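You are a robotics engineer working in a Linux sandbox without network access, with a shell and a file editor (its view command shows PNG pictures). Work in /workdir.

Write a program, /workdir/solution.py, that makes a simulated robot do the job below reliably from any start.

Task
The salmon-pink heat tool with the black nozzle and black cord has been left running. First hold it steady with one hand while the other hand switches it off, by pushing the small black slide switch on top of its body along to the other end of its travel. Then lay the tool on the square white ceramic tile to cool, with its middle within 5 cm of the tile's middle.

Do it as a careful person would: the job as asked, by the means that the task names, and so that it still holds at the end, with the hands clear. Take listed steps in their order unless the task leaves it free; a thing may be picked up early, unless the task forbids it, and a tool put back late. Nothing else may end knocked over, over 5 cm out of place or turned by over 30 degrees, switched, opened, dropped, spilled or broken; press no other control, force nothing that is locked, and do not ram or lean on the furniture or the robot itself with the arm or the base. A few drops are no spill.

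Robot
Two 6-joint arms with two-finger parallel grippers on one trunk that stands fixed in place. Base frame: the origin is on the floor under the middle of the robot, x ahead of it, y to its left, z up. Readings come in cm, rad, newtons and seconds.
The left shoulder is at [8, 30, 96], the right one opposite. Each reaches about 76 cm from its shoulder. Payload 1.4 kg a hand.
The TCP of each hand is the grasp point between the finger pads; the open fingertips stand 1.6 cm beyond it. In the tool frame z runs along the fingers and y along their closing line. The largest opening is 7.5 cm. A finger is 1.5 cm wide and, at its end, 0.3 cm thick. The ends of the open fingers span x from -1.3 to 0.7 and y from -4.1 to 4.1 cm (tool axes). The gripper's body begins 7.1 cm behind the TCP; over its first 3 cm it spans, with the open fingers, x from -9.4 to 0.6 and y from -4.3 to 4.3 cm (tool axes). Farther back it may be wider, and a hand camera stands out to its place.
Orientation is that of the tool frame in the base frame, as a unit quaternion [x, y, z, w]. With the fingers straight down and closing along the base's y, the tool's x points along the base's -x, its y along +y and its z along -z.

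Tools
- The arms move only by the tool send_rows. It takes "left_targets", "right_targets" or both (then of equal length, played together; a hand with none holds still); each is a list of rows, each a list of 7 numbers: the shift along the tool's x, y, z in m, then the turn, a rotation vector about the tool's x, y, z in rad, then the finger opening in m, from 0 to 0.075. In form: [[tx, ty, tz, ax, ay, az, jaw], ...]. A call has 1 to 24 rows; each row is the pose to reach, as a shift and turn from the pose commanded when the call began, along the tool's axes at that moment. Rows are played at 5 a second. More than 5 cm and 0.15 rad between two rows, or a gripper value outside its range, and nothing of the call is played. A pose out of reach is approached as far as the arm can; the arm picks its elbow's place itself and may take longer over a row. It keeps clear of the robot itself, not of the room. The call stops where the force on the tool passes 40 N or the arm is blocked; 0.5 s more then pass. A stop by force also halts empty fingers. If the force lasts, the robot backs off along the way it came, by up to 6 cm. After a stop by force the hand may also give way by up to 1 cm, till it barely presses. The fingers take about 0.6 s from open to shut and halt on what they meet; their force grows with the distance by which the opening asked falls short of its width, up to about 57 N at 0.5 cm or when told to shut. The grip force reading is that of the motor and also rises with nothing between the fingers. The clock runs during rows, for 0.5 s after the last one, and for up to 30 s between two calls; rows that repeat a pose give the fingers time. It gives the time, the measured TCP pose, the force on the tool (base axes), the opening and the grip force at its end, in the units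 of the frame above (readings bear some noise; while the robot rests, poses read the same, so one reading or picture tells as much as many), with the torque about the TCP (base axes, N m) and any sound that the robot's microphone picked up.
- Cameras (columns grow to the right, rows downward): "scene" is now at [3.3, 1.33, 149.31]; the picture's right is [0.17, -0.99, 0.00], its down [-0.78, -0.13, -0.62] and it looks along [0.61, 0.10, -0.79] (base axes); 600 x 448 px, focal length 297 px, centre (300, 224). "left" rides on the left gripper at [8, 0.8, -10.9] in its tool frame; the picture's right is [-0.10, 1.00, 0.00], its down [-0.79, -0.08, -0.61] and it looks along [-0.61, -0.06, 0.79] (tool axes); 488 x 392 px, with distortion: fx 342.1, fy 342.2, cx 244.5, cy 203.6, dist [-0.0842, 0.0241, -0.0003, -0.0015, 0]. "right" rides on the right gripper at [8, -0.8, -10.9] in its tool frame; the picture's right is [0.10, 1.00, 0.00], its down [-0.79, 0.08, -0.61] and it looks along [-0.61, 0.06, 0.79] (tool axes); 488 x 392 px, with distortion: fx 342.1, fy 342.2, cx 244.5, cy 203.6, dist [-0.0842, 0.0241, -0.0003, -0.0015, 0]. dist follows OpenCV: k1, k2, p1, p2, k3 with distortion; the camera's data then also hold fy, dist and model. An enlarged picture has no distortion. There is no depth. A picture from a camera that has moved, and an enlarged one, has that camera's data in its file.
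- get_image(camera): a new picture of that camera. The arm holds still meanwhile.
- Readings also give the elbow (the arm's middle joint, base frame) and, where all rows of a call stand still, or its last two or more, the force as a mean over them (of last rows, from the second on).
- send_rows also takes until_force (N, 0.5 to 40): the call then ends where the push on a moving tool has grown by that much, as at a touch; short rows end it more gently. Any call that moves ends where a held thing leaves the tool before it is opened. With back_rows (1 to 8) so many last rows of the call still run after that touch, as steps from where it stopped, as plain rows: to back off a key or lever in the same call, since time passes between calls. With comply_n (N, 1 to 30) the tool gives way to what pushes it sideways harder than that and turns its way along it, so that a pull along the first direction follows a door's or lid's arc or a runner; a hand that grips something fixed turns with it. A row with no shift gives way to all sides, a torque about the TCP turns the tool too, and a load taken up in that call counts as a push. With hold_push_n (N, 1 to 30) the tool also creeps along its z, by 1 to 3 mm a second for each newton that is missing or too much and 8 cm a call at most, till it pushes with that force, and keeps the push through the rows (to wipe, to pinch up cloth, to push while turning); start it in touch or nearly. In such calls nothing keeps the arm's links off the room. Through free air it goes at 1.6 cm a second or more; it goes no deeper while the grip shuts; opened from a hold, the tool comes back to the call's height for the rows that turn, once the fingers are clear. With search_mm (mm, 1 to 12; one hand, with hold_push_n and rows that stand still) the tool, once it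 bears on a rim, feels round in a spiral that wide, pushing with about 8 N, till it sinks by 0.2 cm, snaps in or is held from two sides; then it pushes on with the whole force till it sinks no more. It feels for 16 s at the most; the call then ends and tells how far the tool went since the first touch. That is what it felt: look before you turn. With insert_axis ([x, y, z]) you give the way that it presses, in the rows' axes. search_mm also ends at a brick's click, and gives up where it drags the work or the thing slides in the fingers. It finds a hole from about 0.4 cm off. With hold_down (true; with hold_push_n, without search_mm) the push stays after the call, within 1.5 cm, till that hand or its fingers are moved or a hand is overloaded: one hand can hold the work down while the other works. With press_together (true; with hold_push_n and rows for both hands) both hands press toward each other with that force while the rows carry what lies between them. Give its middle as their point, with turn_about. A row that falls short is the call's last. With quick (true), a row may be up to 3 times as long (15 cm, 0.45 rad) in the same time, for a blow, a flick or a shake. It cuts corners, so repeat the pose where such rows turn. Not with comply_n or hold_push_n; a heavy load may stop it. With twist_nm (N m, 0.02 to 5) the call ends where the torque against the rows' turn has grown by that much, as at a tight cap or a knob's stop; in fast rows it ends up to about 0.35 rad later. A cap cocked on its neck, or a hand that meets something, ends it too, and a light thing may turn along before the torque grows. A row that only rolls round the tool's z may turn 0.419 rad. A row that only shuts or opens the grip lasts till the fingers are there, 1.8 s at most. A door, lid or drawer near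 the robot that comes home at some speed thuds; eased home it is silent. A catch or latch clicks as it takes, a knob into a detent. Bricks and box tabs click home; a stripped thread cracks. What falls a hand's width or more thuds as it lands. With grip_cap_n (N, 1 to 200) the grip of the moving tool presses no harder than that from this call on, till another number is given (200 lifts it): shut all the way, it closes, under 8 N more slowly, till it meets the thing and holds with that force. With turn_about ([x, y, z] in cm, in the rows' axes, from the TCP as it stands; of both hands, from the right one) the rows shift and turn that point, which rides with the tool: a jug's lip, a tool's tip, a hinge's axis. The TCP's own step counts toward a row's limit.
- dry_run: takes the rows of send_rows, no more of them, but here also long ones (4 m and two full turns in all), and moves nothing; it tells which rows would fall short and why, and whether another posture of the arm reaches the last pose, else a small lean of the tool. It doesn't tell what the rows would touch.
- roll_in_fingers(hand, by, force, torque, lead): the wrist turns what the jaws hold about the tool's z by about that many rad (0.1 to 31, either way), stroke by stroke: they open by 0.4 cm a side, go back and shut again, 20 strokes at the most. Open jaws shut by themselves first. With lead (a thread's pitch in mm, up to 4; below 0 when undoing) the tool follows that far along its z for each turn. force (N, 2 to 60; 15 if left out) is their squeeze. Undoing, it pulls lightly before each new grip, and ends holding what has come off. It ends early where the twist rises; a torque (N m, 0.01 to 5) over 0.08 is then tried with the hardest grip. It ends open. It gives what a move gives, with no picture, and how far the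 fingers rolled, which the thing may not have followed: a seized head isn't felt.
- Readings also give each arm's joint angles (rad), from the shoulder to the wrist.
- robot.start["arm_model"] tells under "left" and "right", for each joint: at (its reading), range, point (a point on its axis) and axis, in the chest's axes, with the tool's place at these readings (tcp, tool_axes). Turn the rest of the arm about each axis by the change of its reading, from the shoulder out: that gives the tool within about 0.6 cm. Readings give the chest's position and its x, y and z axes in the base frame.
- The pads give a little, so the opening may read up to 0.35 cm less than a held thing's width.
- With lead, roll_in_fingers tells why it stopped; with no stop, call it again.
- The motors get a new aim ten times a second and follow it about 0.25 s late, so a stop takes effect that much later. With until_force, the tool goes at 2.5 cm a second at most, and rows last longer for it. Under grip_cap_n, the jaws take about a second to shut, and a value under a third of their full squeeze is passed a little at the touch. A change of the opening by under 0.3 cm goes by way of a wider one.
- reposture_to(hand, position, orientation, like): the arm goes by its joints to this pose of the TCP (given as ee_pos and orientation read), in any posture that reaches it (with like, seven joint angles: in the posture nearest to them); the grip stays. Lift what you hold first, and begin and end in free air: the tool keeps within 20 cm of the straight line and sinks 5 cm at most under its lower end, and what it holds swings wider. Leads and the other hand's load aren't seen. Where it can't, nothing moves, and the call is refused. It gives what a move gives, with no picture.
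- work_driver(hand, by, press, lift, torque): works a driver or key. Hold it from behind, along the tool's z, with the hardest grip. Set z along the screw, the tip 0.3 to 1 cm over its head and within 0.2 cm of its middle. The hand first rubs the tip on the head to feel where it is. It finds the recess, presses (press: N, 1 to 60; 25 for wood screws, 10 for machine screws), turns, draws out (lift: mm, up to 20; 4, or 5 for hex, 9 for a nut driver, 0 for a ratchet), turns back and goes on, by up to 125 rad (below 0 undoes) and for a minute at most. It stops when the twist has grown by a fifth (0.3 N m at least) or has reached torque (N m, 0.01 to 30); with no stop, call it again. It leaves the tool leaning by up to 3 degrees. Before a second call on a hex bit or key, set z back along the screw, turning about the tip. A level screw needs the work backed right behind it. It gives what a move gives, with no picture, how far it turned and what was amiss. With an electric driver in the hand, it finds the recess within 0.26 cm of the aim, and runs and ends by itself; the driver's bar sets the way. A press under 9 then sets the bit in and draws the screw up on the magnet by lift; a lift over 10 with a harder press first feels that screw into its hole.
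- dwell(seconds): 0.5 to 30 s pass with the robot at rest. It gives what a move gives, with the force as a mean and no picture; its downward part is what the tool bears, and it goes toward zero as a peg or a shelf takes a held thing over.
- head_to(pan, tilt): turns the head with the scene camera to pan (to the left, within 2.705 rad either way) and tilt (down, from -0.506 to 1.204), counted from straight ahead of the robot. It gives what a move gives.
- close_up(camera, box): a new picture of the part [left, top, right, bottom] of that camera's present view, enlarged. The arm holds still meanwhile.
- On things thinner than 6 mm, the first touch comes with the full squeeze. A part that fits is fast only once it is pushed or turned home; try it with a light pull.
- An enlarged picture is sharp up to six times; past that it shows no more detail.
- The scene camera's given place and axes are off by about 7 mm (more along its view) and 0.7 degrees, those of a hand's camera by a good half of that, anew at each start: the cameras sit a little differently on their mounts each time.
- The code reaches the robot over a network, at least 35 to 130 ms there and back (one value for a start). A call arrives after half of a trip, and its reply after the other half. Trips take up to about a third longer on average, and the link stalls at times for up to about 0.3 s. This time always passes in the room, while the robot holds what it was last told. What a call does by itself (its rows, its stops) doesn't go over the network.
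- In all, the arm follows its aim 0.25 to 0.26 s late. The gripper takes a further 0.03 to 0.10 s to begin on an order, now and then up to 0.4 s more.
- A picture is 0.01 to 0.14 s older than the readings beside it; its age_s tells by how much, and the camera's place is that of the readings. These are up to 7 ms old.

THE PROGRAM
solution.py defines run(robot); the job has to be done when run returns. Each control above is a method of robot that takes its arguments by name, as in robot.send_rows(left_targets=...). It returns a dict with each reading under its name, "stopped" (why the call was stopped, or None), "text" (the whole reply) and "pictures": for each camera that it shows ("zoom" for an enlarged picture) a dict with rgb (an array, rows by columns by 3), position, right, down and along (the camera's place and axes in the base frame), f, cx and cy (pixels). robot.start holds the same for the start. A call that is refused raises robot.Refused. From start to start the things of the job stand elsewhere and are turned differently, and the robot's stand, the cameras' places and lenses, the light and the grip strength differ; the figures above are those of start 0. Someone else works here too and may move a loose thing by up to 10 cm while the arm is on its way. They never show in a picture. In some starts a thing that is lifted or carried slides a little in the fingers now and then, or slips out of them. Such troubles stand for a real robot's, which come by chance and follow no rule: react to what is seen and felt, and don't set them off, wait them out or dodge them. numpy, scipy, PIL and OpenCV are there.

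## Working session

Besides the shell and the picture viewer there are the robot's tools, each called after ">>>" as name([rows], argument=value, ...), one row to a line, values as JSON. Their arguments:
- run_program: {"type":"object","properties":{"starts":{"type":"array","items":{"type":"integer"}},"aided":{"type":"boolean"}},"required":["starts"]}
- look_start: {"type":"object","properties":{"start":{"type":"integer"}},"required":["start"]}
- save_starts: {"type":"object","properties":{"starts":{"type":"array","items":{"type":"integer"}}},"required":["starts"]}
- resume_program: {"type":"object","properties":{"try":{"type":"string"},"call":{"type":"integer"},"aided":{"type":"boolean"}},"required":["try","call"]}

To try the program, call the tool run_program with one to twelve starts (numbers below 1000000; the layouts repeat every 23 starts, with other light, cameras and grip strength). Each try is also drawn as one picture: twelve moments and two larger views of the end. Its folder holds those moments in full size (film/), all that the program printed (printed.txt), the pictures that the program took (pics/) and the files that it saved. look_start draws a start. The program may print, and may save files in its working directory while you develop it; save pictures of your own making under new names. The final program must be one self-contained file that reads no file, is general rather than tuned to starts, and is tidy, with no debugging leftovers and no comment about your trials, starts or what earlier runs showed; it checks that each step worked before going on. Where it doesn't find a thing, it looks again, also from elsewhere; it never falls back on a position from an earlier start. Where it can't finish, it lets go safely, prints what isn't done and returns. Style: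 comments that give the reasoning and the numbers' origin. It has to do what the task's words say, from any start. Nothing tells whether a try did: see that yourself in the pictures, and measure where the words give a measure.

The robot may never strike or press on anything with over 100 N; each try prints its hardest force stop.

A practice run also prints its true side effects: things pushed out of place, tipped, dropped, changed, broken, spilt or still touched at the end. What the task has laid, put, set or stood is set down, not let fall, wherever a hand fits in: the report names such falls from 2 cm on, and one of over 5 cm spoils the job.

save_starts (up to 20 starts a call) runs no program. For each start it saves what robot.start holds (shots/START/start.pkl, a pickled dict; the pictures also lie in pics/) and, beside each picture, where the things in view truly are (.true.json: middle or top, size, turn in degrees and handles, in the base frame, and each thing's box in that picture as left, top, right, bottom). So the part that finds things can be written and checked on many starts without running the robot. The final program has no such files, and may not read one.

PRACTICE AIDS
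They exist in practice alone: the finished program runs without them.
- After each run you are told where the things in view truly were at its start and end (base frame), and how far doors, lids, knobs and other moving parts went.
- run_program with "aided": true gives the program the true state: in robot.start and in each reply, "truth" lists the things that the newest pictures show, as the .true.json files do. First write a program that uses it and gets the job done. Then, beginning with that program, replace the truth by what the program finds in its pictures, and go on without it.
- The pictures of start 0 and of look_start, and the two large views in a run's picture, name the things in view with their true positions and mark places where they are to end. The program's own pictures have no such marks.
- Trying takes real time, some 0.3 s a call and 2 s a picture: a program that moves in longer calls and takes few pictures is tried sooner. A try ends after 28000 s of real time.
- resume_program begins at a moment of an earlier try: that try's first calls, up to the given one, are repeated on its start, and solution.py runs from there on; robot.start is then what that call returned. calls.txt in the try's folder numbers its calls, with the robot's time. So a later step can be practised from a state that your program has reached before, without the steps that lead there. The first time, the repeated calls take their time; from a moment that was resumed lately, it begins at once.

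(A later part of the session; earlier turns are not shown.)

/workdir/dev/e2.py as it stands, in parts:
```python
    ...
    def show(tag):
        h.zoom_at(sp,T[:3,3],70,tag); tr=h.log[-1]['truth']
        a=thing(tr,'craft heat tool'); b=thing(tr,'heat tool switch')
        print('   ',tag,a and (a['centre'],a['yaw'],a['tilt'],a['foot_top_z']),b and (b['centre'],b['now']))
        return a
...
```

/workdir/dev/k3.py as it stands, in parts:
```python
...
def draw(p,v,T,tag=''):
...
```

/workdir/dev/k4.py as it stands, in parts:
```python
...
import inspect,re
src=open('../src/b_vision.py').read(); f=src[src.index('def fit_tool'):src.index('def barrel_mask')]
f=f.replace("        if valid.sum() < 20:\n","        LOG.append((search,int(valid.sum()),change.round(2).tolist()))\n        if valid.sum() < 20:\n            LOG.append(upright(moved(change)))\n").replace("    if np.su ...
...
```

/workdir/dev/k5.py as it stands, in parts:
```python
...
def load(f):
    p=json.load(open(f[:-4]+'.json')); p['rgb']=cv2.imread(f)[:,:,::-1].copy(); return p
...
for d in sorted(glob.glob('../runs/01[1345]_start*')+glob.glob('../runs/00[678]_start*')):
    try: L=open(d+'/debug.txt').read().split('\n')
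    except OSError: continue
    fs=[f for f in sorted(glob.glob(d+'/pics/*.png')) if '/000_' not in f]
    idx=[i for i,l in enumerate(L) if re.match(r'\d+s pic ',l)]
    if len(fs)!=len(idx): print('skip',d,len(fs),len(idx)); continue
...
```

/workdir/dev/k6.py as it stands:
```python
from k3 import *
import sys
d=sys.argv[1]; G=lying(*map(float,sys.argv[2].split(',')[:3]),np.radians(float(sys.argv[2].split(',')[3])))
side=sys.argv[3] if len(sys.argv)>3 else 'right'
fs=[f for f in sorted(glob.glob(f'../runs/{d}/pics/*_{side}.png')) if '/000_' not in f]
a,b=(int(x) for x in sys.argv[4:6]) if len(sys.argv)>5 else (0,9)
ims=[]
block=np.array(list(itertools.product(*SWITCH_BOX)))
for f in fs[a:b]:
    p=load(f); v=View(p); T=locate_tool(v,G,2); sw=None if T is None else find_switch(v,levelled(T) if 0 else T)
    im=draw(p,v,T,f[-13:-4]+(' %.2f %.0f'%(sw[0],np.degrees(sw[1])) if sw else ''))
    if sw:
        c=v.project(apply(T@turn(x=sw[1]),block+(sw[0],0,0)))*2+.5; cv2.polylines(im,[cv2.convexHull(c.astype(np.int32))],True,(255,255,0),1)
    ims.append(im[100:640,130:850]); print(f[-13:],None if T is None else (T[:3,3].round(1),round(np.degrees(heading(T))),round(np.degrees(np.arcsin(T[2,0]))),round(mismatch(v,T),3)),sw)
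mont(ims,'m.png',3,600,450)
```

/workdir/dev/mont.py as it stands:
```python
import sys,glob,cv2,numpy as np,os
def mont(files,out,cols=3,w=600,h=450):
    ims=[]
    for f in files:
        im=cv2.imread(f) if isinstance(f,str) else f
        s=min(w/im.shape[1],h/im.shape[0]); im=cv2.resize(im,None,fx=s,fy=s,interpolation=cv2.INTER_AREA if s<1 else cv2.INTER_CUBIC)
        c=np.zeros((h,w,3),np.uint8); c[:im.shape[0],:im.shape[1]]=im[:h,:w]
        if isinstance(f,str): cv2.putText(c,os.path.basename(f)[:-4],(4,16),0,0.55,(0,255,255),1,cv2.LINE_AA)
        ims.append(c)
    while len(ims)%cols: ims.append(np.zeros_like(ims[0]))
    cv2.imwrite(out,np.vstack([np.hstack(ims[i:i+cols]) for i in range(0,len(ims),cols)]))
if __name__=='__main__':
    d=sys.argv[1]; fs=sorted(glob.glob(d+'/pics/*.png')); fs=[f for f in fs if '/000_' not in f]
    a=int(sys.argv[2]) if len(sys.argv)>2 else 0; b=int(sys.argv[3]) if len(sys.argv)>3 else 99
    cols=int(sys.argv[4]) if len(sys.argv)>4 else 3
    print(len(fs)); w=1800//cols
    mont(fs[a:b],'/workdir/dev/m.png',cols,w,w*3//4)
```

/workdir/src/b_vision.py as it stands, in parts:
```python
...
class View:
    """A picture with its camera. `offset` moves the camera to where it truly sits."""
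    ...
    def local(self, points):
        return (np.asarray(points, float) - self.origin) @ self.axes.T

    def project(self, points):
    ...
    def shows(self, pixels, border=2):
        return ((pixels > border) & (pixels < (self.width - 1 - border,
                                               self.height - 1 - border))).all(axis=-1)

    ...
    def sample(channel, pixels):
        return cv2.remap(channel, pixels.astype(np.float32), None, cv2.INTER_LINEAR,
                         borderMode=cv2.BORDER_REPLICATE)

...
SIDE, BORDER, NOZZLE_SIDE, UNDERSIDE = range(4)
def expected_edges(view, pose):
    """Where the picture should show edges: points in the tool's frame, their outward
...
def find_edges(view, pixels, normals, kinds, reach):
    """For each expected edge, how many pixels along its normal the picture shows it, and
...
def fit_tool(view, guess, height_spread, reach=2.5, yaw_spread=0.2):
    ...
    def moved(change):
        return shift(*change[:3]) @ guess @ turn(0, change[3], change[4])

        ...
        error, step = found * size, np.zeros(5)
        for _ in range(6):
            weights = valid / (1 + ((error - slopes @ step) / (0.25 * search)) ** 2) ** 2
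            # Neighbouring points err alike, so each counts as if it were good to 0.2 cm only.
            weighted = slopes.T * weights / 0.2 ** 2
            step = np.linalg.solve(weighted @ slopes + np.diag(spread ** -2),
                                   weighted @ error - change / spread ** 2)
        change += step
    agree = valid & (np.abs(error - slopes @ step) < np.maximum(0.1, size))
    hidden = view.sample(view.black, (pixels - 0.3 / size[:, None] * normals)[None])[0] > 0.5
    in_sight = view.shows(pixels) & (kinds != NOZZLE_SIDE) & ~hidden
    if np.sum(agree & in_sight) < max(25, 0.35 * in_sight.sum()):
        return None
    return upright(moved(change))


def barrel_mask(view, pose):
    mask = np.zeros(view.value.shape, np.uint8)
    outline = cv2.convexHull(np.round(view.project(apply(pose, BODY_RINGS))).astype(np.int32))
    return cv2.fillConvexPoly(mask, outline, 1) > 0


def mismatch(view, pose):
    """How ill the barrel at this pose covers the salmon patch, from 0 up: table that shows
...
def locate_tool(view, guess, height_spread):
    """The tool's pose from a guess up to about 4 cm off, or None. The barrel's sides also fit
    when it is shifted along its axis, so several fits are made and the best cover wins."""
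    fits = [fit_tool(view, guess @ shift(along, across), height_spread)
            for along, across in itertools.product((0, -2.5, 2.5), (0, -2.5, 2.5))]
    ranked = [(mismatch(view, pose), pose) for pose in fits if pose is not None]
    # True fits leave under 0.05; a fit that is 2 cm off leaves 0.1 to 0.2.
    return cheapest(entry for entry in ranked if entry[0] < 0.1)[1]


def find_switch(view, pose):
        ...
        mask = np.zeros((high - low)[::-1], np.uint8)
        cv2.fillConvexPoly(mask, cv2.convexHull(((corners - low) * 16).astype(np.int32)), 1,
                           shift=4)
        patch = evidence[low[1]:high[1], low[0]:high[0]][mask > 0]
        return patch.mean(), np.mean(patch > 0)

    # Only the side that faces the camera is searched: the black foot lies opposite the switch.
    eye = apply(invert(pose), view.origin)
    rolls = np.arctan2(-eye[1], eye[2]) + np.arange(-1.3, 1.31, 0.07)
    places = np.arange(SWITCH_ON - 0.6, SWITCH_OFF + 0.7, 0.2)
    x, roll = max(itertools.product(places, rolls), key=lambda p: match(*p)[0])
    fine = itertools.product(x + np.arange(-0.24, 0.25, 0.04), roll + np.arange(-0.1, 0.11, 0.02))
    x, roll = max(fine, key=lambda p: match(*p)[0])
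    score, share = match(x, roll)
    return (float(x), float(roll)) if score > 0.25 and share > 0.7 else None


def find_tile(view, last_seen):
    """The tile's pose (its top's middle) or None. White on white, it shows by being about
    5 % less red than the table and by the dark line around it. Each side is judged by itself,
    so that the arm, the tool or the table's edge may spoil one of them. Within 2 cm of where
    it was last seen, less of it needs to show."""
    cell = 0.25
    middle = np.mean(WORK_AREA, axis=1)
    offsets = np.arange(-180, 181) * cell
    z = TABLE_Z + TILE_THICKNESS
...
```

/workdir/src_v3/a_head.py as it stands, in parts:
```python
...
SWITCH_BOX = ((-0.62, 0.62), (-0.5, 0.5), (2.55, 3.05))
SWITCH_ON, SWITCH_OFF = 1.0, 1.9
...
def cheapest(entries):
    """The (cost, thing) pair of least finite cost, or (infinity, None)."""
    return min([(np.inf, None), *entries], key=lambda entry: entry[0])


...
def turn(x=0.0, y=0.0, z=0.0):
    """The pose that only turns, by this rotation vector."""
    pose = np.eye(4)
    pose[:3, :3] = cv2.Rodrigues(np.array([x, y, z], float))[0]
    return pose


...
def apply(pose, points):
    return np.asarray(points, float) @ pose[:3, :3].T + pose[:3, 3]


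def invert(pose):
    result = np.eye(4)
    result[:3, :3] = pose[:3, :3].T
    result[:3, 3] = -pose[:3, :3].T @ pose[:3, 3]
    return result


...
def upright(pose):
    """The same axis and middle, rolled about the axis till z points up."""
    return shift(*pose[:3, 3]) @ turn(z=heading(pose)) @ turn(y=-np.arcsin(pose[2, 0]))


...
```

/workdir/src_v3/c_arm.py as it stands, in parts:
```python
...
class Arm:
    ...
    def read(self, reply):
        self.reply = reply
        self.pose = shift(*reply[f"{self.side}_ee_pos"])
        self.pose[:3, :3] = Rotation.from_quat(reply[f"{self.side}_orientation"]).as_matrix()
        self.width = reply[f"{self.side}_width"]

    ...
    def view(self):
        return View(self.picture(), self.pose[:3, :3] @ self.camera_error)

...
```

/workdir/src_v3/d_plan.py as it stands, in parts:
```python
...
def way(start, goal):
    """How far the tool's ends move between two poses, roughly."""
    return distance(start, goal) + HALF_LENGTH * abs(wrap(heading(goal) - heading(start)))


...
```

View /workdir/dev/m.png

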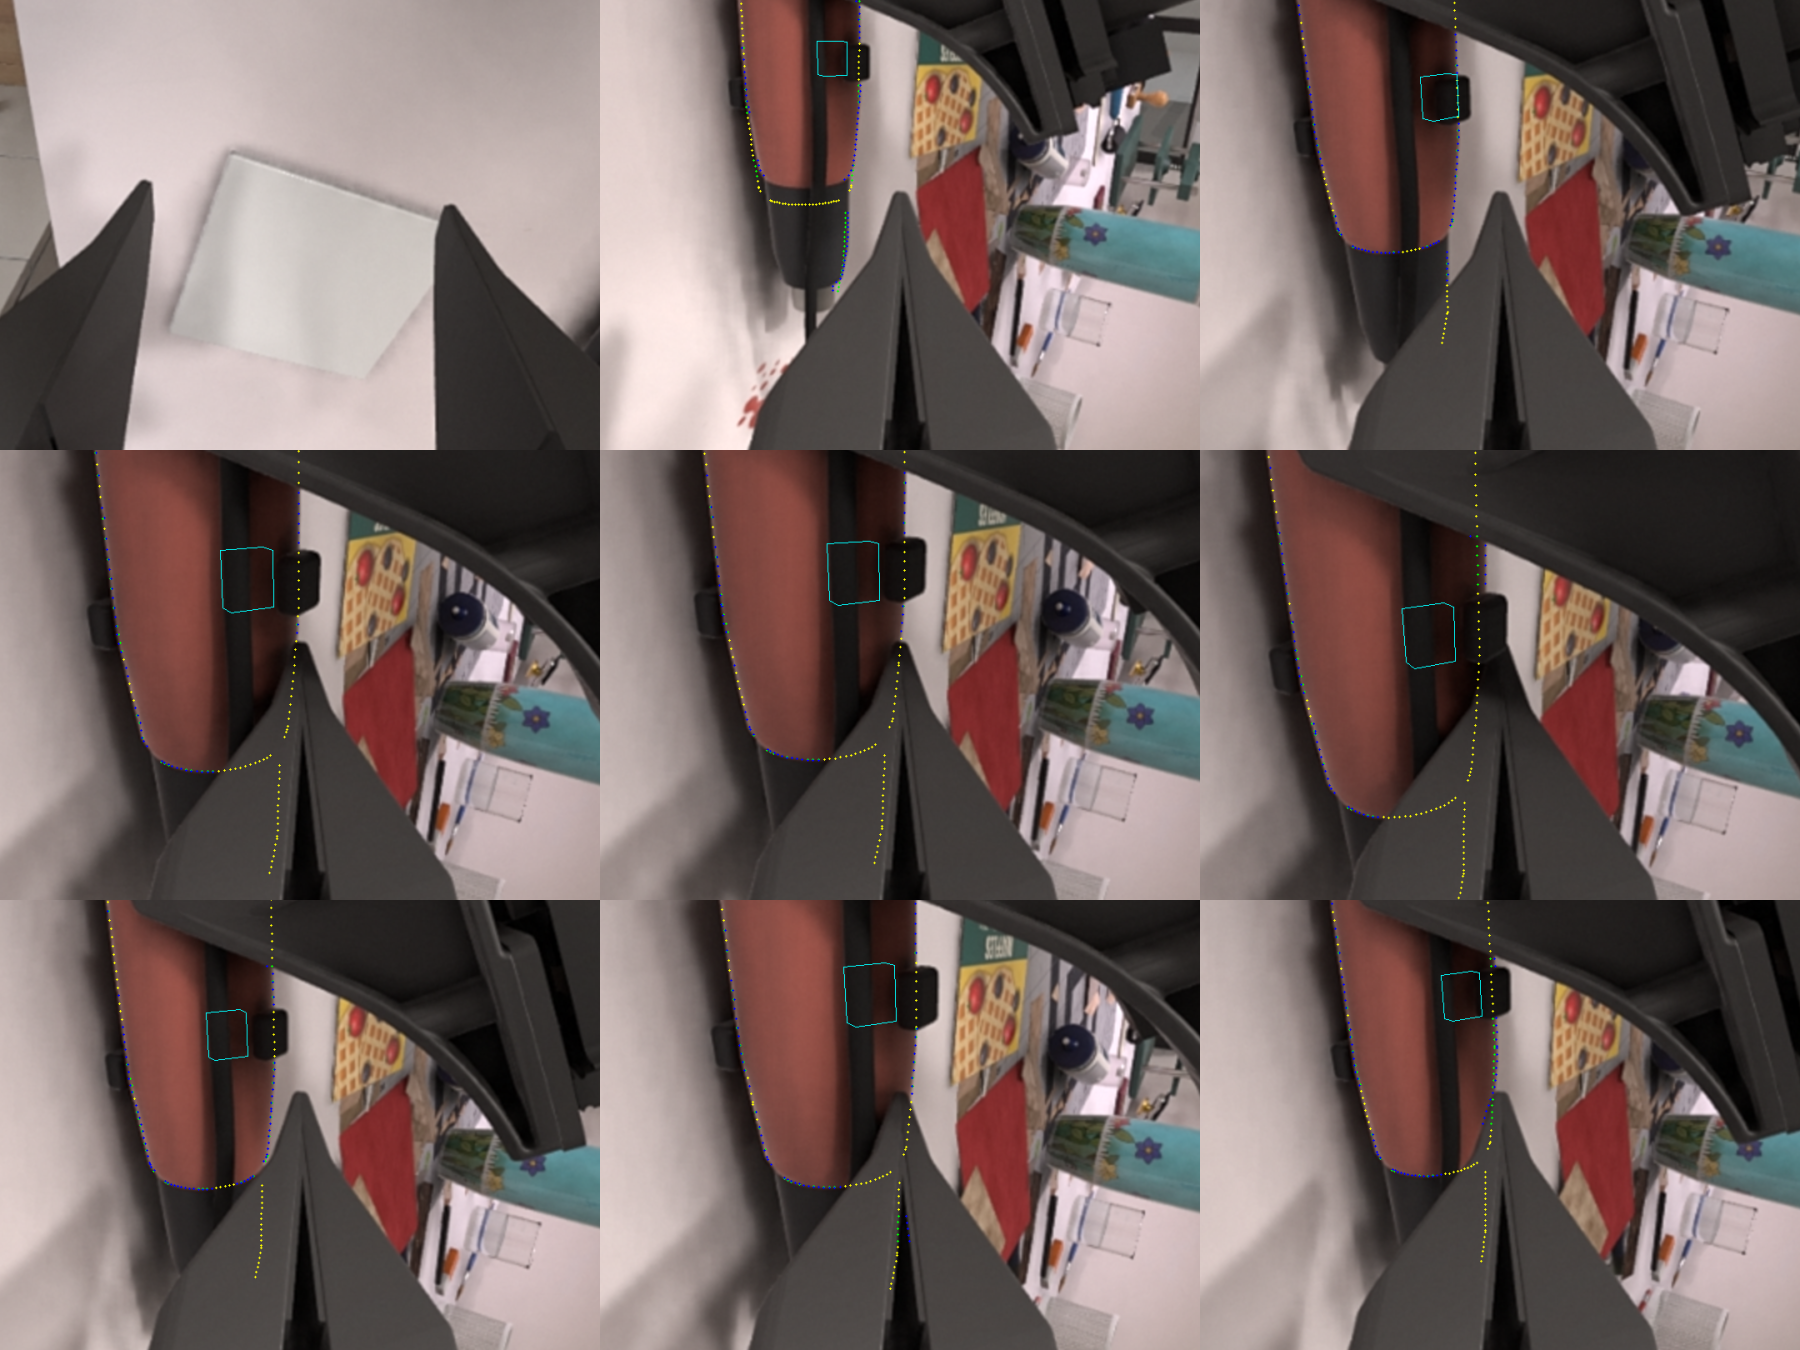

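```bash
cd /workdir; python3 - <<'E'
p='src/b_vision.py'; s=open(p).read()
old=s[s.index("    ranked = [(mismatch(view, pose), pose) for pose in fits"):s.index("def find_tile")]
new='''    # True fits leave under 0.05; a fit that is 2 cm off leaves 0.1 to 0.2. One that reaches
    # into the black nozzle leaves no more than a true one, but it is less salmon.
    return cheapest((mismatch(view, pose) - 0.3 * view.salmon[barrel_mask(view, pose)].mean(), pose)
                    for pose in fits if pose is not None and mismatch(view, pose) < 0.1)[1]


def find_switch(view, pose):
    """The switch's place along the axis and its roll from the top, or None if it is hidden.
    A block is tried at each place. It has to be black, and the barrel just before and behind
    it must not be: that tells the switch from shade and from the cord lying alongside."""
    paint = barrel_mask(view, pose) & (view.salmon > 0)
    if paint.sum() < 50:
        return None
    black = ((view.red_excess < 0.5 * np.median(view.red_excess[paint]))
             & (view.value < 0.8 * np.median(view.value[paint])))
    block = np.array(list(itertools.product(*SWITCH_BOX)))

    def match(x, roll):
        longer, exact = (view.project(apply(pose @ turn(x=roll), block * (k, 1, 1) + (x, 0, 0)))
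                         for k in (1.8, 1))
        if not view.shows(longer, 1).all():
            return -np.inf, 0.0
        low, high = np.floor(longer.min(axis=0)).astype(int), longer.max(axis=0).astype(int) + 2
        mask = np.zeros((high - low)[::-1], np.uint8)
        for label, corners in ((1, longer), (2, exact)):
            cv2.fillConvexPoly(mask, cv2.convexHull(((corners - low) * 16).astype(np.int32)),
                               label, shift=4)
        patch = black[low[1]:high[1], low[0]:high[0]]
        flanks, inside = (patch[mask == label].sum() / max(np.sum(mask == label), 1)
                          for label in (1, 2))
        return inside - 0.7 * flanks, inside

    # Only the side that faces the camera is searched: the black foot lies opposite the switch.
    eye = apply(invert(pose), view.origin)
    rolls = np.arctan2(-eye[1], eye[2]) + np.arange(-1.5, 1.51, 0.07)
    places = np.arange(SWITCH_ON - 0.6, SWITCH_OFF + 0.7, 0.2)
    x, roll = max(itertools.product(places, rolls), key=lambda p: match(*p)[0])
    fine = itertools.product(x + np.arange(-0.24, 0.25, 0.04), roll + np.arange(-0.1, 0.11, 0.02))
    x, roll = max(fine, key=lambda p: match(*p)[0])
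    score, share = match(x, roll)
    return (float(x), float(roll)) if score > 0.4 and share > 0.7 else None


'''
s=s.replace(old,new)
open(p,'w').write(s)
E
cd dev; OMP_NUM_THREADS=1 python3 k6.py 015_start14 47.3,14.5,78.5,165 right 1 10;  OMP_NUM_THREADS=1 python3 k5.py ../src r_new.pkl | head -5
```

```text
042_right.png (array([47.4, 14.5, 78.4]), 165, 1, np.float64(0.013)) (0.9600000000000003, -0.11703247646070375)
045_right.png (array([47.2, 14.7, 78.6]), 165, 1, np.float64(0.01)) (0.9200000000000003, -0.026378030463126464)
053_right.png (array([47.2, 14.7, 78.7]), 164, 0, np.float64(0.005)) (0.6400000000000001, 0.4953580898287824)
068_right.png (array([47.4, 14.7, 78.7]), 165, 0, np.float64(0.007)) (0.8000000000000003, 0.29696970314926663)
085_right.png (array([47.8, 14.9, 78.2]), 165, 0, np.float64(0.002)) (0.8000000000000003, 0.5591810538847376)
090_right.png (array([47.7, 14.3, 78.6]), 165, 1, np.float64(0.008)) (0.9200000000000003, 0.005529062785643107)
099_right.png (array([47.6, 14.8, 78.7]), 165, 0, np.float64(0.009)) (0.9600000000000003, -0.12121307978245557)
114_right.png (array([48. , 14.6, 78.3]), 165, 0, np.float64(0.005)) (1.8400000000000003, 0.1071869683356016)
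319 97 s
zoom 85 None 0 mm [0.013 0.021 0.041] yaw [0.5 1.3 2.7] dz [-0.5 -0.2  0.2] on [0.92 0.96 1.   1.08 1.12] off [1.8  1.84 1.96 2.08 2.08] noswitch 0
left 111 None 0 mm [0.015 0.024 0.031] yaw [1.4 2.9 4. ] dz [-0.4 -0.1  1.7] on [0.48 0.68 1.08 1.43 2.4 ] off [1.92 1.92 2.04 2.16 2.16] noswitch 0
right 123 None 1 mm [0.011 0.023 0.085] yaw [1.5 2.5 4.5] dz [-1.1  0.2  1.6] on [0.72 0.88 1.08 1.71 2.  ] off [0.16 0.72 1.82 2.   2.12] noswitch 2
['015_start14/pics/053_right.png']
```

View /workdir/dev/m.png

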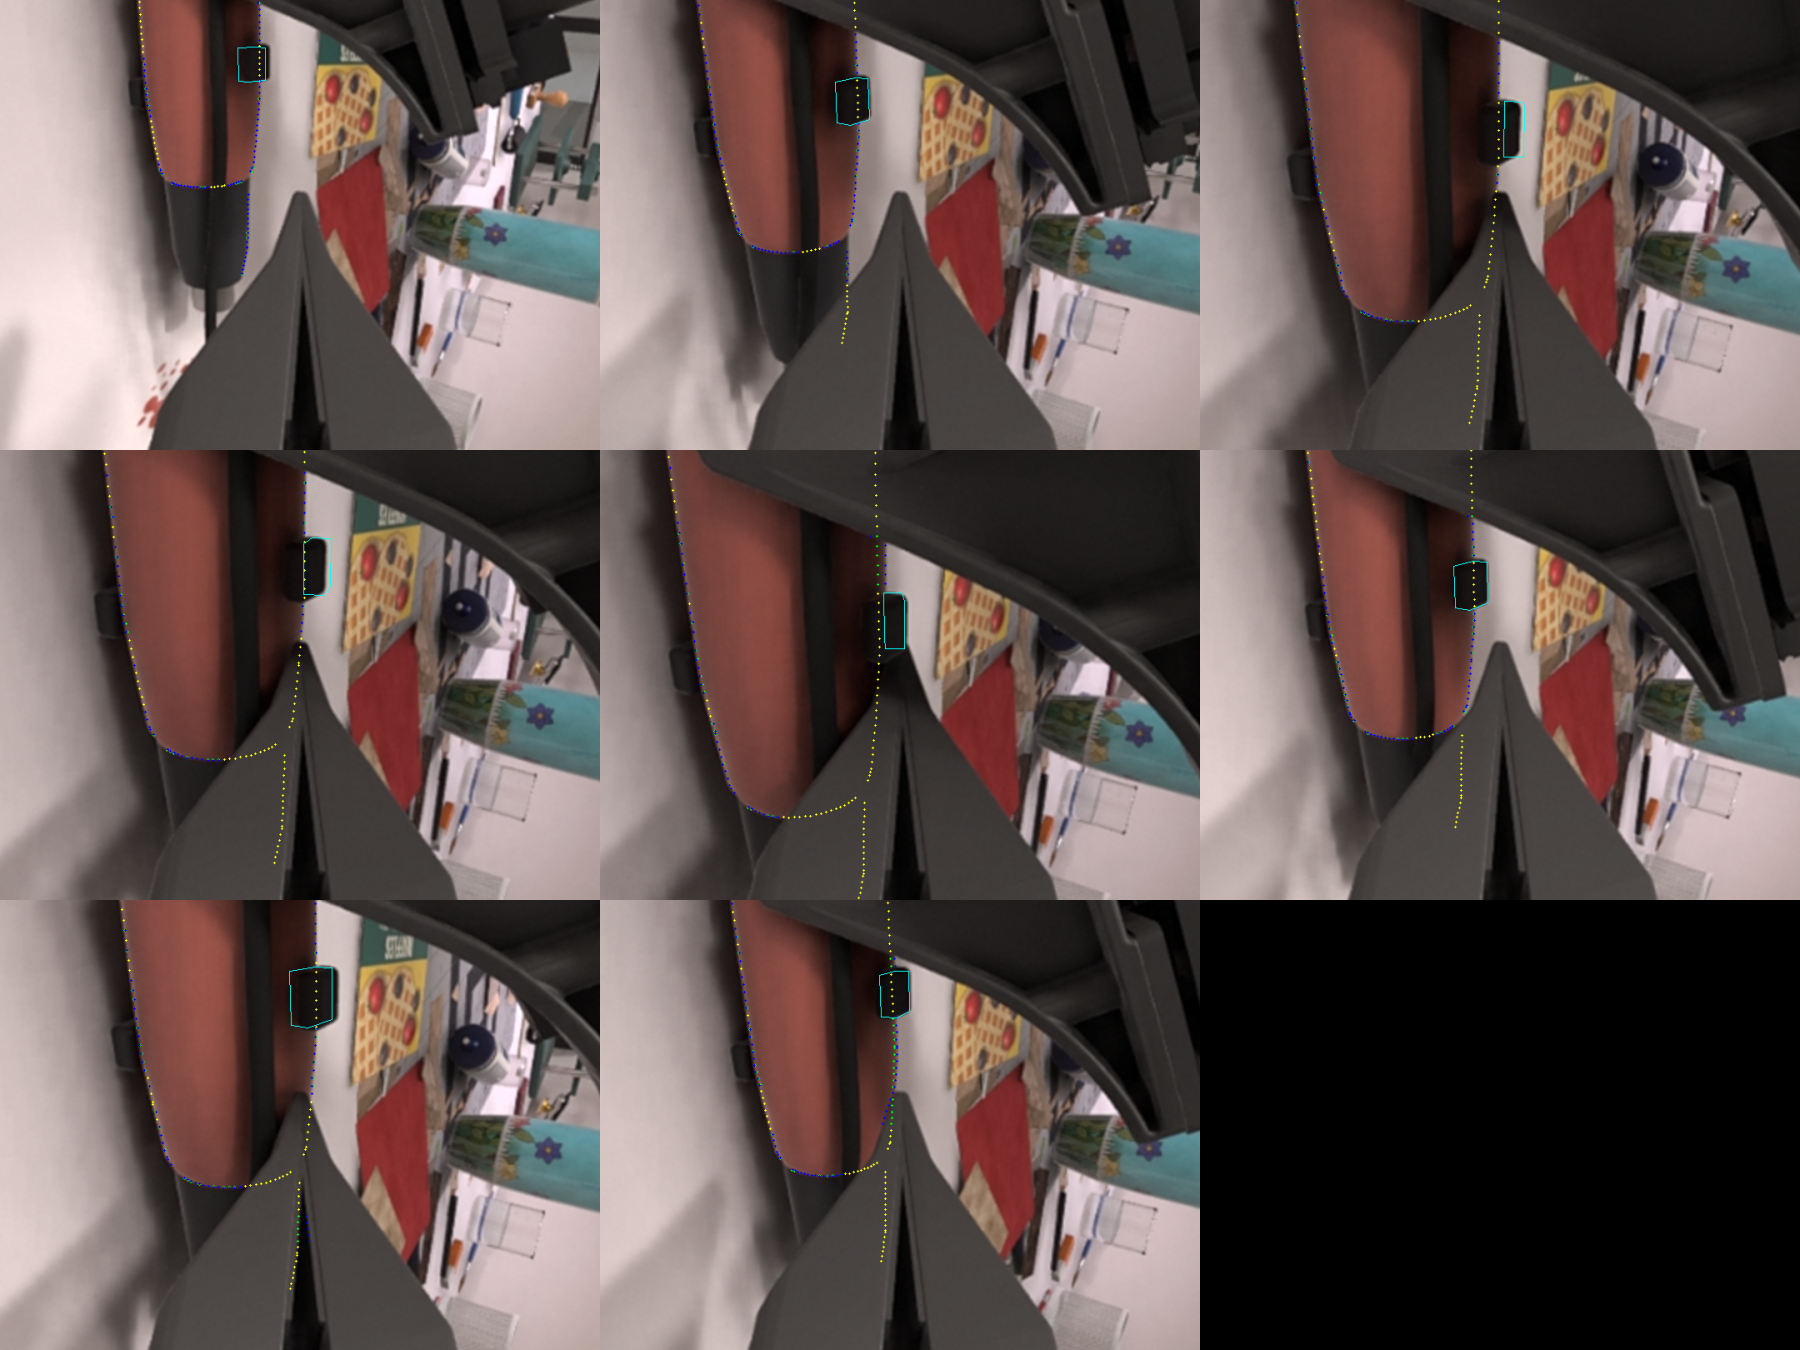

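```bash
cd /workdir/dev; cat > k7.py <<'E'
from k3 import *
import pickle,re
R=pickle.load(open(sys.argv[1],'rb')); O={r[0]:r for r in pickle.load(open('r_old.pkl','rb'))}
used={}
for d in {r[0].split('/pics')[0] for r in R}:
    L=open(d+'/debug.txt').read().split('\n'); fs=[f for f in sorted(glob.glob(d+'/pics/*.png')) if '/000_' not in f]
    idx=[i for i,l in enumerate(L) if re.match(r'\d+s pic ',l)]
    for f,i in zip(fs,idx): used[f]='find_switch' in L[i+2]
block=np.array(list(itertools.product(*SWITCH_BOX))); ims=[]; E=[]
for f,c,yaw,sw,T,mm,s in R:
    if not used[f] or sw is None or T is None: continue
    e=None if s is None else s[0]-(1.9-sw); E.append((e or 0,0 if s is None else np.degrees(s[1]),'zoom' in f))
    if e is None or abs(e)>0.3 or abs(s[1])>0.35:
        print(f[8:],sw,s and np.round(s,2),'old',O[f][6] and np.round(O[f][6],2))
        p=load(f); v=View(p); im=draw(p,v,T,f[8:-4].replace('/pics',''))
        if s:
            c=v.project(apply(T@turn(x=s[1]),block+(s[0],0,0)))*2+.5; cv2.polylines(im,[cv2.convexHull(c.astype(np.int32))],True,(255,255,0),1)
        ims.append(im[0:600,100:900])
E=np.array(E); print(len(E)); 
for z in(0,1): print(np.percentile(E[E[:,2]==z][:,:2],[0,5,25,50,75,95,100],axis=0).T.round(2))
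if ims: mont(ims[:12],'m.png',3,600,450)
E
OMP_NUM_THREADS=1 python3 k7.py r_new.pkl
```

```text
008_start14/pics/050_right.png -0.0 [0.16 0.71] old [ 1.68 -0.08]
011_start4/pics/033_left.png 0.9 [1.4  0.12] old [1.2  0.09]
011_start4/pics/222_left.png 0.9 [1.32 0.08] old [1.04 0.05]
013_start13/pics/061_left.png 0.9 [1.32 0.06] old [1.2  0.05]
014_start40/pics/052_right.png -0.0 [1.24 0.66] old [1.92 0.02]
014_start8/pics/034_right.png 0.9 [1.6  0.14] old [1.08 0.01]
015_start11/pics/159_right.png 0.9 [0.88 0.63] old [1.04 0.1 ]
015_start11/pics/178_right.png -0.0 [1.92 0.57] old [2.12 0.03]
015_start14/pics/114_right.png -0.0 [1.84 0.56] old [ 1.92 -0.52]
139
[[-1.740e+00 -1.700e-01  0.000e+00  4.000e-02  1.000e-01  3.200e-01
   6.000e-01]
 [-1.128e+01 -5.450e+00  6.000e-02  2.330e+00  3.930e+00  3.379e+01
   4.048e+01]]
[[-0.1  -0.06 -0.02  0.02  0.06  0.14  0.18]
 [-9.92 -4.11 -0.69  0.86  2.08  3.78 11.64]]
```

View /workdir/dev/m.png

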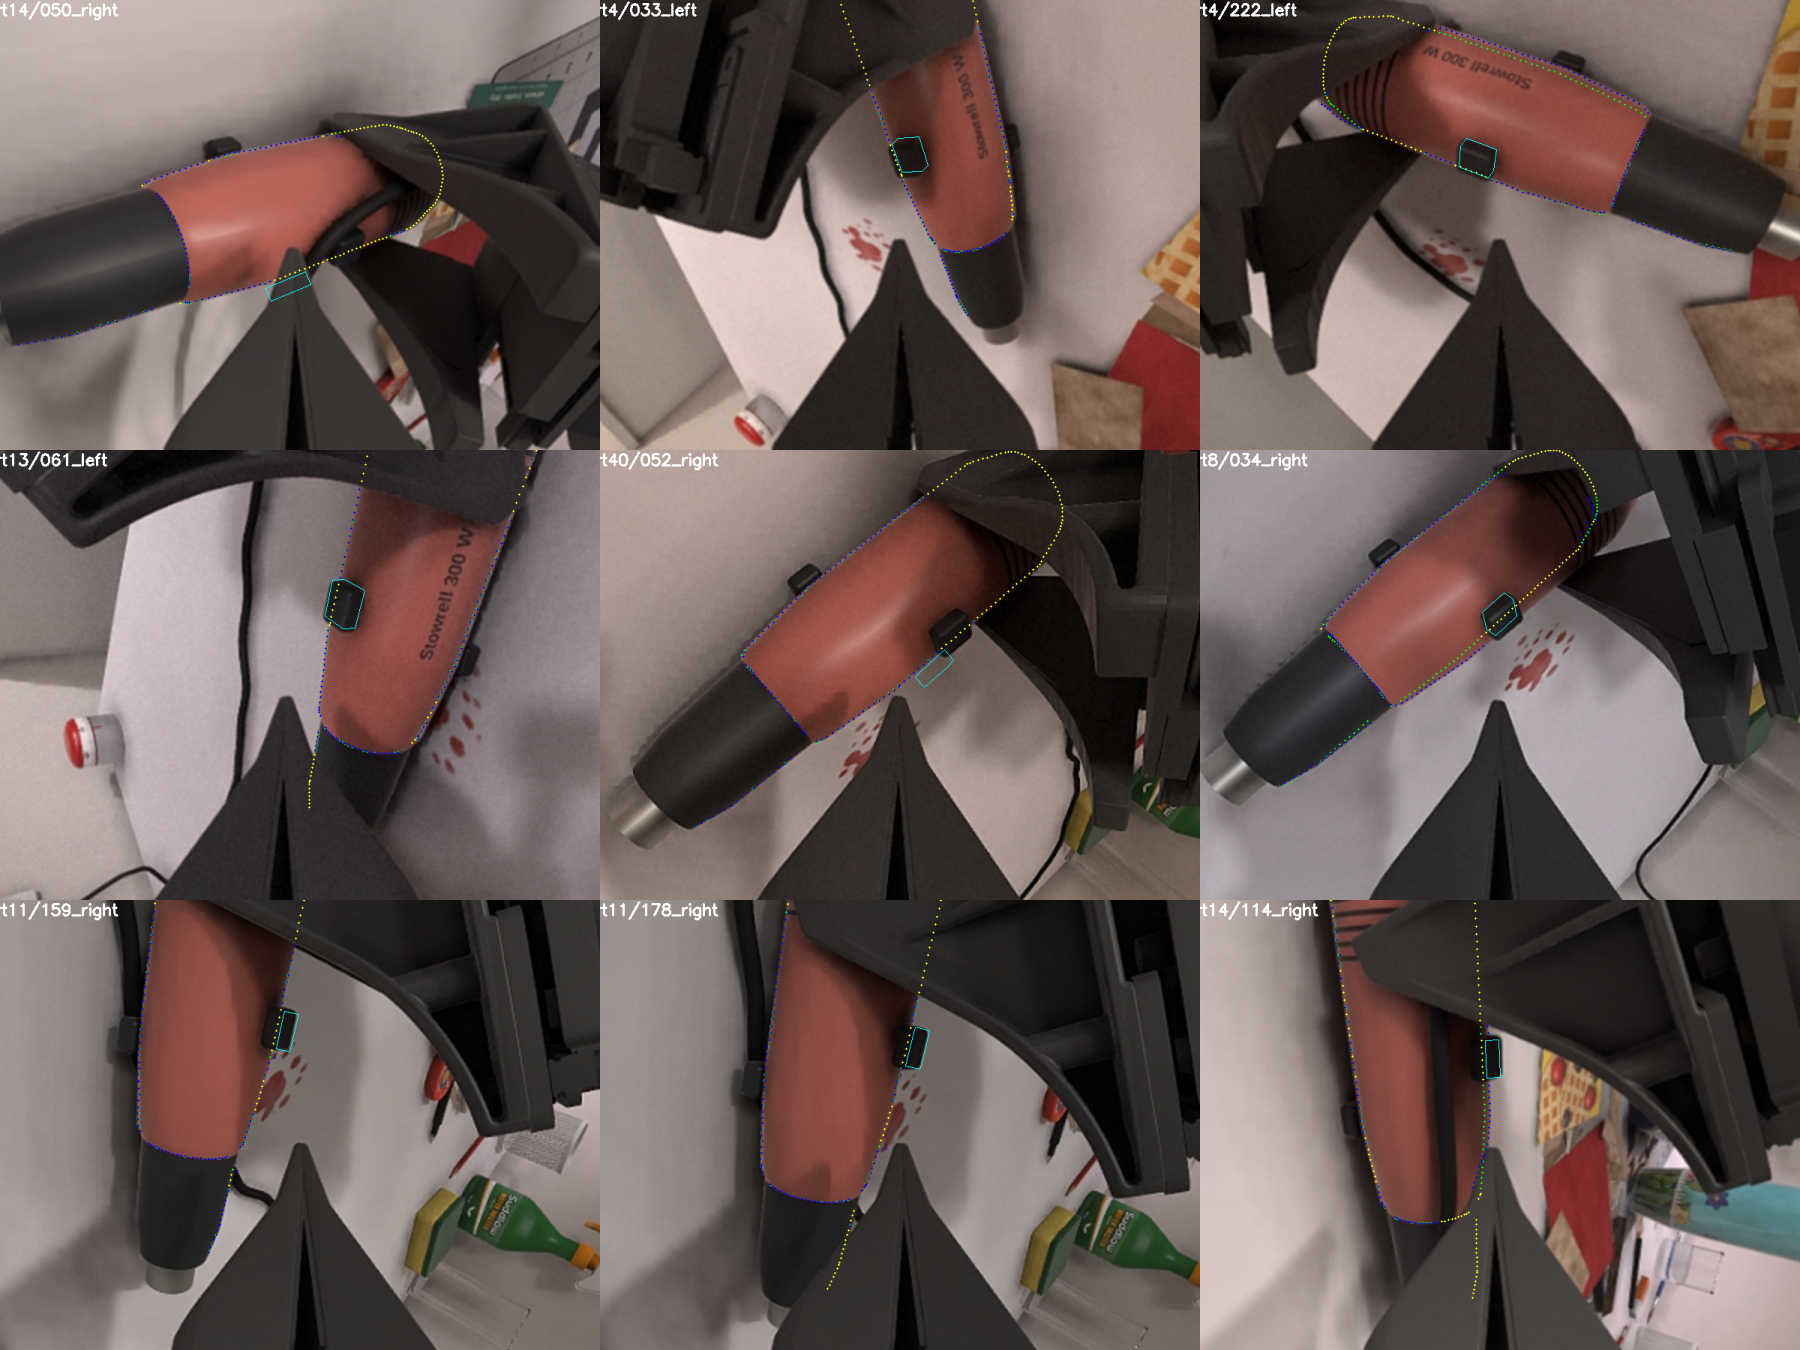

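```bash
cd /workdir/dev; cat > k8.py <<'E'
from k3 import *
import pickle
O={r[0]:r for r in pickle.load(open('r_wb.pkl','rb'))}
ims=[]
for f in ['008_start14/pics/050_right','011_start4/pics/033_left','014_start40/pics/052_right','015_start11/pics/159_right','015_start14/pics/114_right','015_start14/pics/068_right']+[k[8:-4] for k in O if 'zoom' in k][::30]:
    f='../runs/'+f+'.png'; p=load(f); v=View(p); T=O[f][4]
    c=v.project(apply(T,(1.4,0,2.6))).astype(int); sl=np.s_[max(c[1]-45,0):max(c[1]-45,0)+90,c[0]-45:c[0]+45]
    paint=barrel_mask(v,T)&(v.salmon>0)
    black=((v.red_excess<0.5*np.median(v.red_excess[paint]))&(v.value<0.8*np.median(v.value[paint])))
    b2=(v.redness<0.33)&(v.value<0.6*np.median(v.value[paint]))
    def g(a): return np.dstack([(a*255).astype(np.uint8)]*3)
    ims.append([np.clip(p['rgb'][:,:,::-1][sl]*1.8,0,255).astype(np.uint8),cv2.applyColorMap(np.clip((v.redness[sl]+.1)*300,0,255).astype(np.uint8),cv2.COLORMAP_JET),g(black[sl]),g(b2[sl])])
mont([x[k] for k in range(4) for x in ims],'m.png',len(ims),200,200)
E
OMP_NUM_THREADS=1 python3 k8.py
```

```text
(no output)
```

View /workdir/dev/m.png

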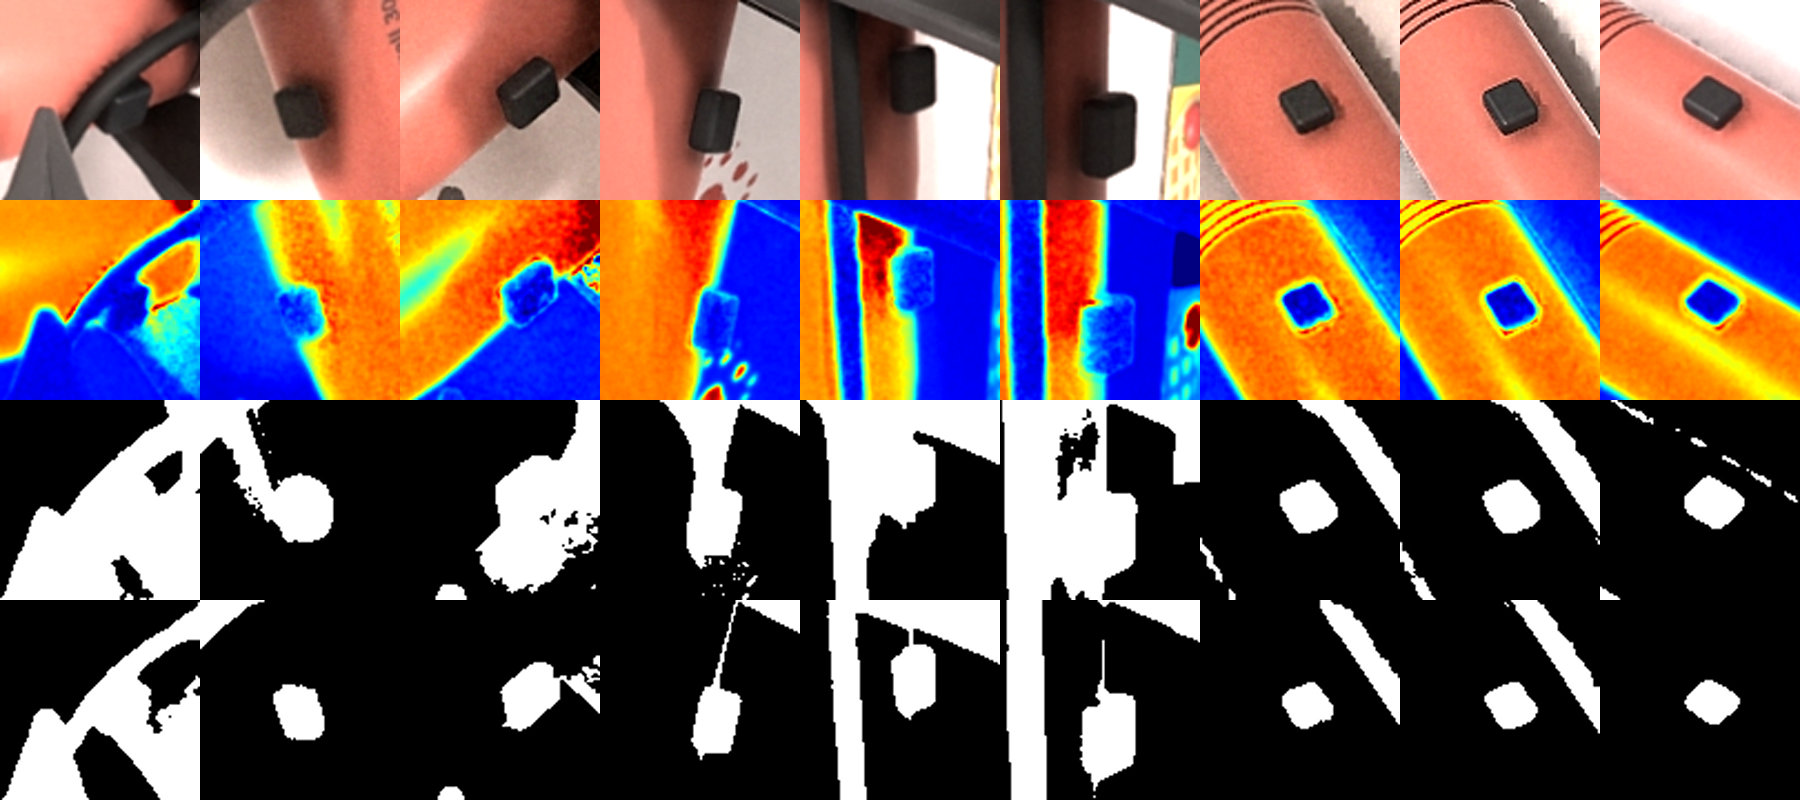

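```bash
cd /workdir; python3 - <<'E'
p='src/b_vision.py'; s=open(p).read()
old=s[s.index("    agree = valid & (np.abs(error - slopes @ step)"):s.index("def barrel_mask")]
new='''    agreeing, in_sight = support(view, moved(change))
    return upright(moved(change)) if agreeing >= max(25, 0.3 * in_sight) else None


def support(view, pose):
    """At how many points the picture shows the barrel's edge within 1 mm of where this pose
    puts it, and at how many it could, as no finger is in the way."""
    points, normals, kinds = expected_edges(view, pose)
    world = apply(pose, points)
    pixels, size = view.project(world), np.maximum(view.local(world)[:, 2], 1.0) / view.f
    found, valid = find_edges(view, pixels, normals, kinds, max(0.25 / np.median(size), 3))
    hidden = view.sample(view.black, (pixels - 0.3 / size[:, None] * normals)[None])[0] > 0.5
    in_sight = view.shows(pixels) & (kinds != NOZZLE_SIDE) & ~hidden
    return np.sum(in_sight & valid & (np.abs(found) < np.maximum(0.1 / size, 1))), in_sight.sum()


'''
s=s.replace(old,new)
old=s[s.index("    # True fits leave under 0.05"):s.index("def find_switch")]
new='''    # True fits leave under 0.05; a fit that is 2 cm off leaves 0.1 to 0.2. One that reaches
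    # into the black nozzle leaves no more than a true one, but fewer of its edges show.
    return cheapest((mismatch(view, pose) - 0.001 * support(view, pose)[0], pose)
                    for pose in fits if pose is not None and mismatch(view, pose) < 0.1)[1]


'''
s=s.replace(old,new)
old=s[s.index("def find_switch"):s.index("    # Only the side that faces the camera")]
new='''def find_switch(view, pose):
    """The switch's place along the axis and its roll from the top, or None if it is hidden.
    A block is tried at each place. It has to be black, and the barrel just before and behind
    it must not be: that tells the switch from the cord lying alongside."""
    on_body = barrel_mask(view, pose)
    paint = on_body & (view.salmon > 0)
    if paint.sum() < 50:
        return None
    # Paint in deep shade is as dark as the switch, but stays red. Black beside the barrel
    # counts less, as it may be a finger or a shadow.
    black = (view.redness < 0.38) & (view.value < 0.6 * np.median(view.value[paint]))
    evidence = black * np.where(on_body, 1.0, 0.8)
    block = np.array(list(itertools.product(*SWITCH_BOX)))

    def match(x, roll):
        longer, exact = (view.project(apply(pose @ turn(x=roll), block * (k, 1, 1) + (x, 0, 0)))
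                         for k in (1.8, 1))
        if not view.shows(longer, 1).all():
            return -np.inf
        low, high = np.floor(longer.min(axis=0)).astype(int), longer.max(axis=0).astype(int) + 2
        mask = np.zeros((high - low)[::-1], np.uint8)
        for label, corners in ((1, longer), (2, exact)):
            cv2.fillConvexPoly(mask, cv2.convexHull(((corners - low) * 16).astype(np.int32)),
                               label, shift=4)
        patch = evidence[low[1]:high[1], low[0]:high[0]]
        flanks, inside = (patch[mask == label].sum() / max(np.sum(mask == label), 1)
                          for label in (1, 2))
        return inside - 0.5 * flanks

'''
s=s.replace(old,new)
old=s[s.index("    rolls = np.arctan2(-eye[1], eye[2])"):s.index("def find_tile")]
new='''    rolls = np.arctan2(-eye[1], eye[2]) + np.arange(-1.3, 1.31, 0.07)
    places = np.arange(SWITCH_ON - 0.6, SWITCH_OFF + 0.7, 0.2)
    x, roll = max(itertools.product(places, rolls), key=lambda p: match(*p))
    fine = itertools.product(x + np.arange(-0.24, 0.25, 0.04), roll + np.arange(-0.1, 0.11, 0.02))
    x, roll = max(fine, key=lambda p: match(*p))
    # In plain view the switch scores 0.7 to 1; the cord or a finger scores up to 0.5.
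    return (float(x), float(roll)) if match(x, roll) > 0.55 else None


'''
s=s.replace(old,new)
open(p,'w').write(s)
E
cd dev;  OMP_NUM_THREADS=1 python3 k5.py ../src r_new.pkl | head -5; OMP_NUM_THREADS=1 python3 k7.py r_new.pkl
```

```text
319 110 s
zoom 85 None 0 mm [0.013 0.021 0.041] yaw [0.5 1.3 2.4] dz [-0.5 -0.2  0.2] on [0.88 0.92 1.04 1.12 1.16] off [1.76 1.8  1.96 2.05 2.08] noswitch 0
left 111 None 0 mm [0.015 0.024 0.031] yaw [1.4 2.9 3.7] dz [-0.4 -0.1  1.7] on [0.4  0.56 1.04 1.24 2.24] off [1.64 1.66 1.94 2.3  2.36] noswitch 3
right 123 None 1 mm [0.01  0.022 0.086] yaw [1.4 2.4 4.5] dz [-1.1  0.3  1.7] on [0.2  0.64 1.04 1.2  2.32] off [0.72 1.73 1.96 2.17 2.28] noswitch 2
['015_start14/pics/053_right.png']
008_start4/pics/057_right.png 0.0 [ 2.2  -0.18] old [ 2.28 -0.24]
008_start6/pics/058_right.png 0.0 [2.2  0.04] old [2.16 0.02]
013_start16/pics/153_right.png 0.9 None old [1.   0.11]
139
[[ -0.18  -0.06   0.08   0.11   0.18   0.23   0.3 ]
 [-10.71  -2.02   0.18   1.48   2.42   4.79  10.08]]
[[-0.14 -0.1  -0.02  0.04  0.08  0.15  0.18]
 [-9.92 -3.54 -0.55  0.96  2.68  3.7  12.22]]
```

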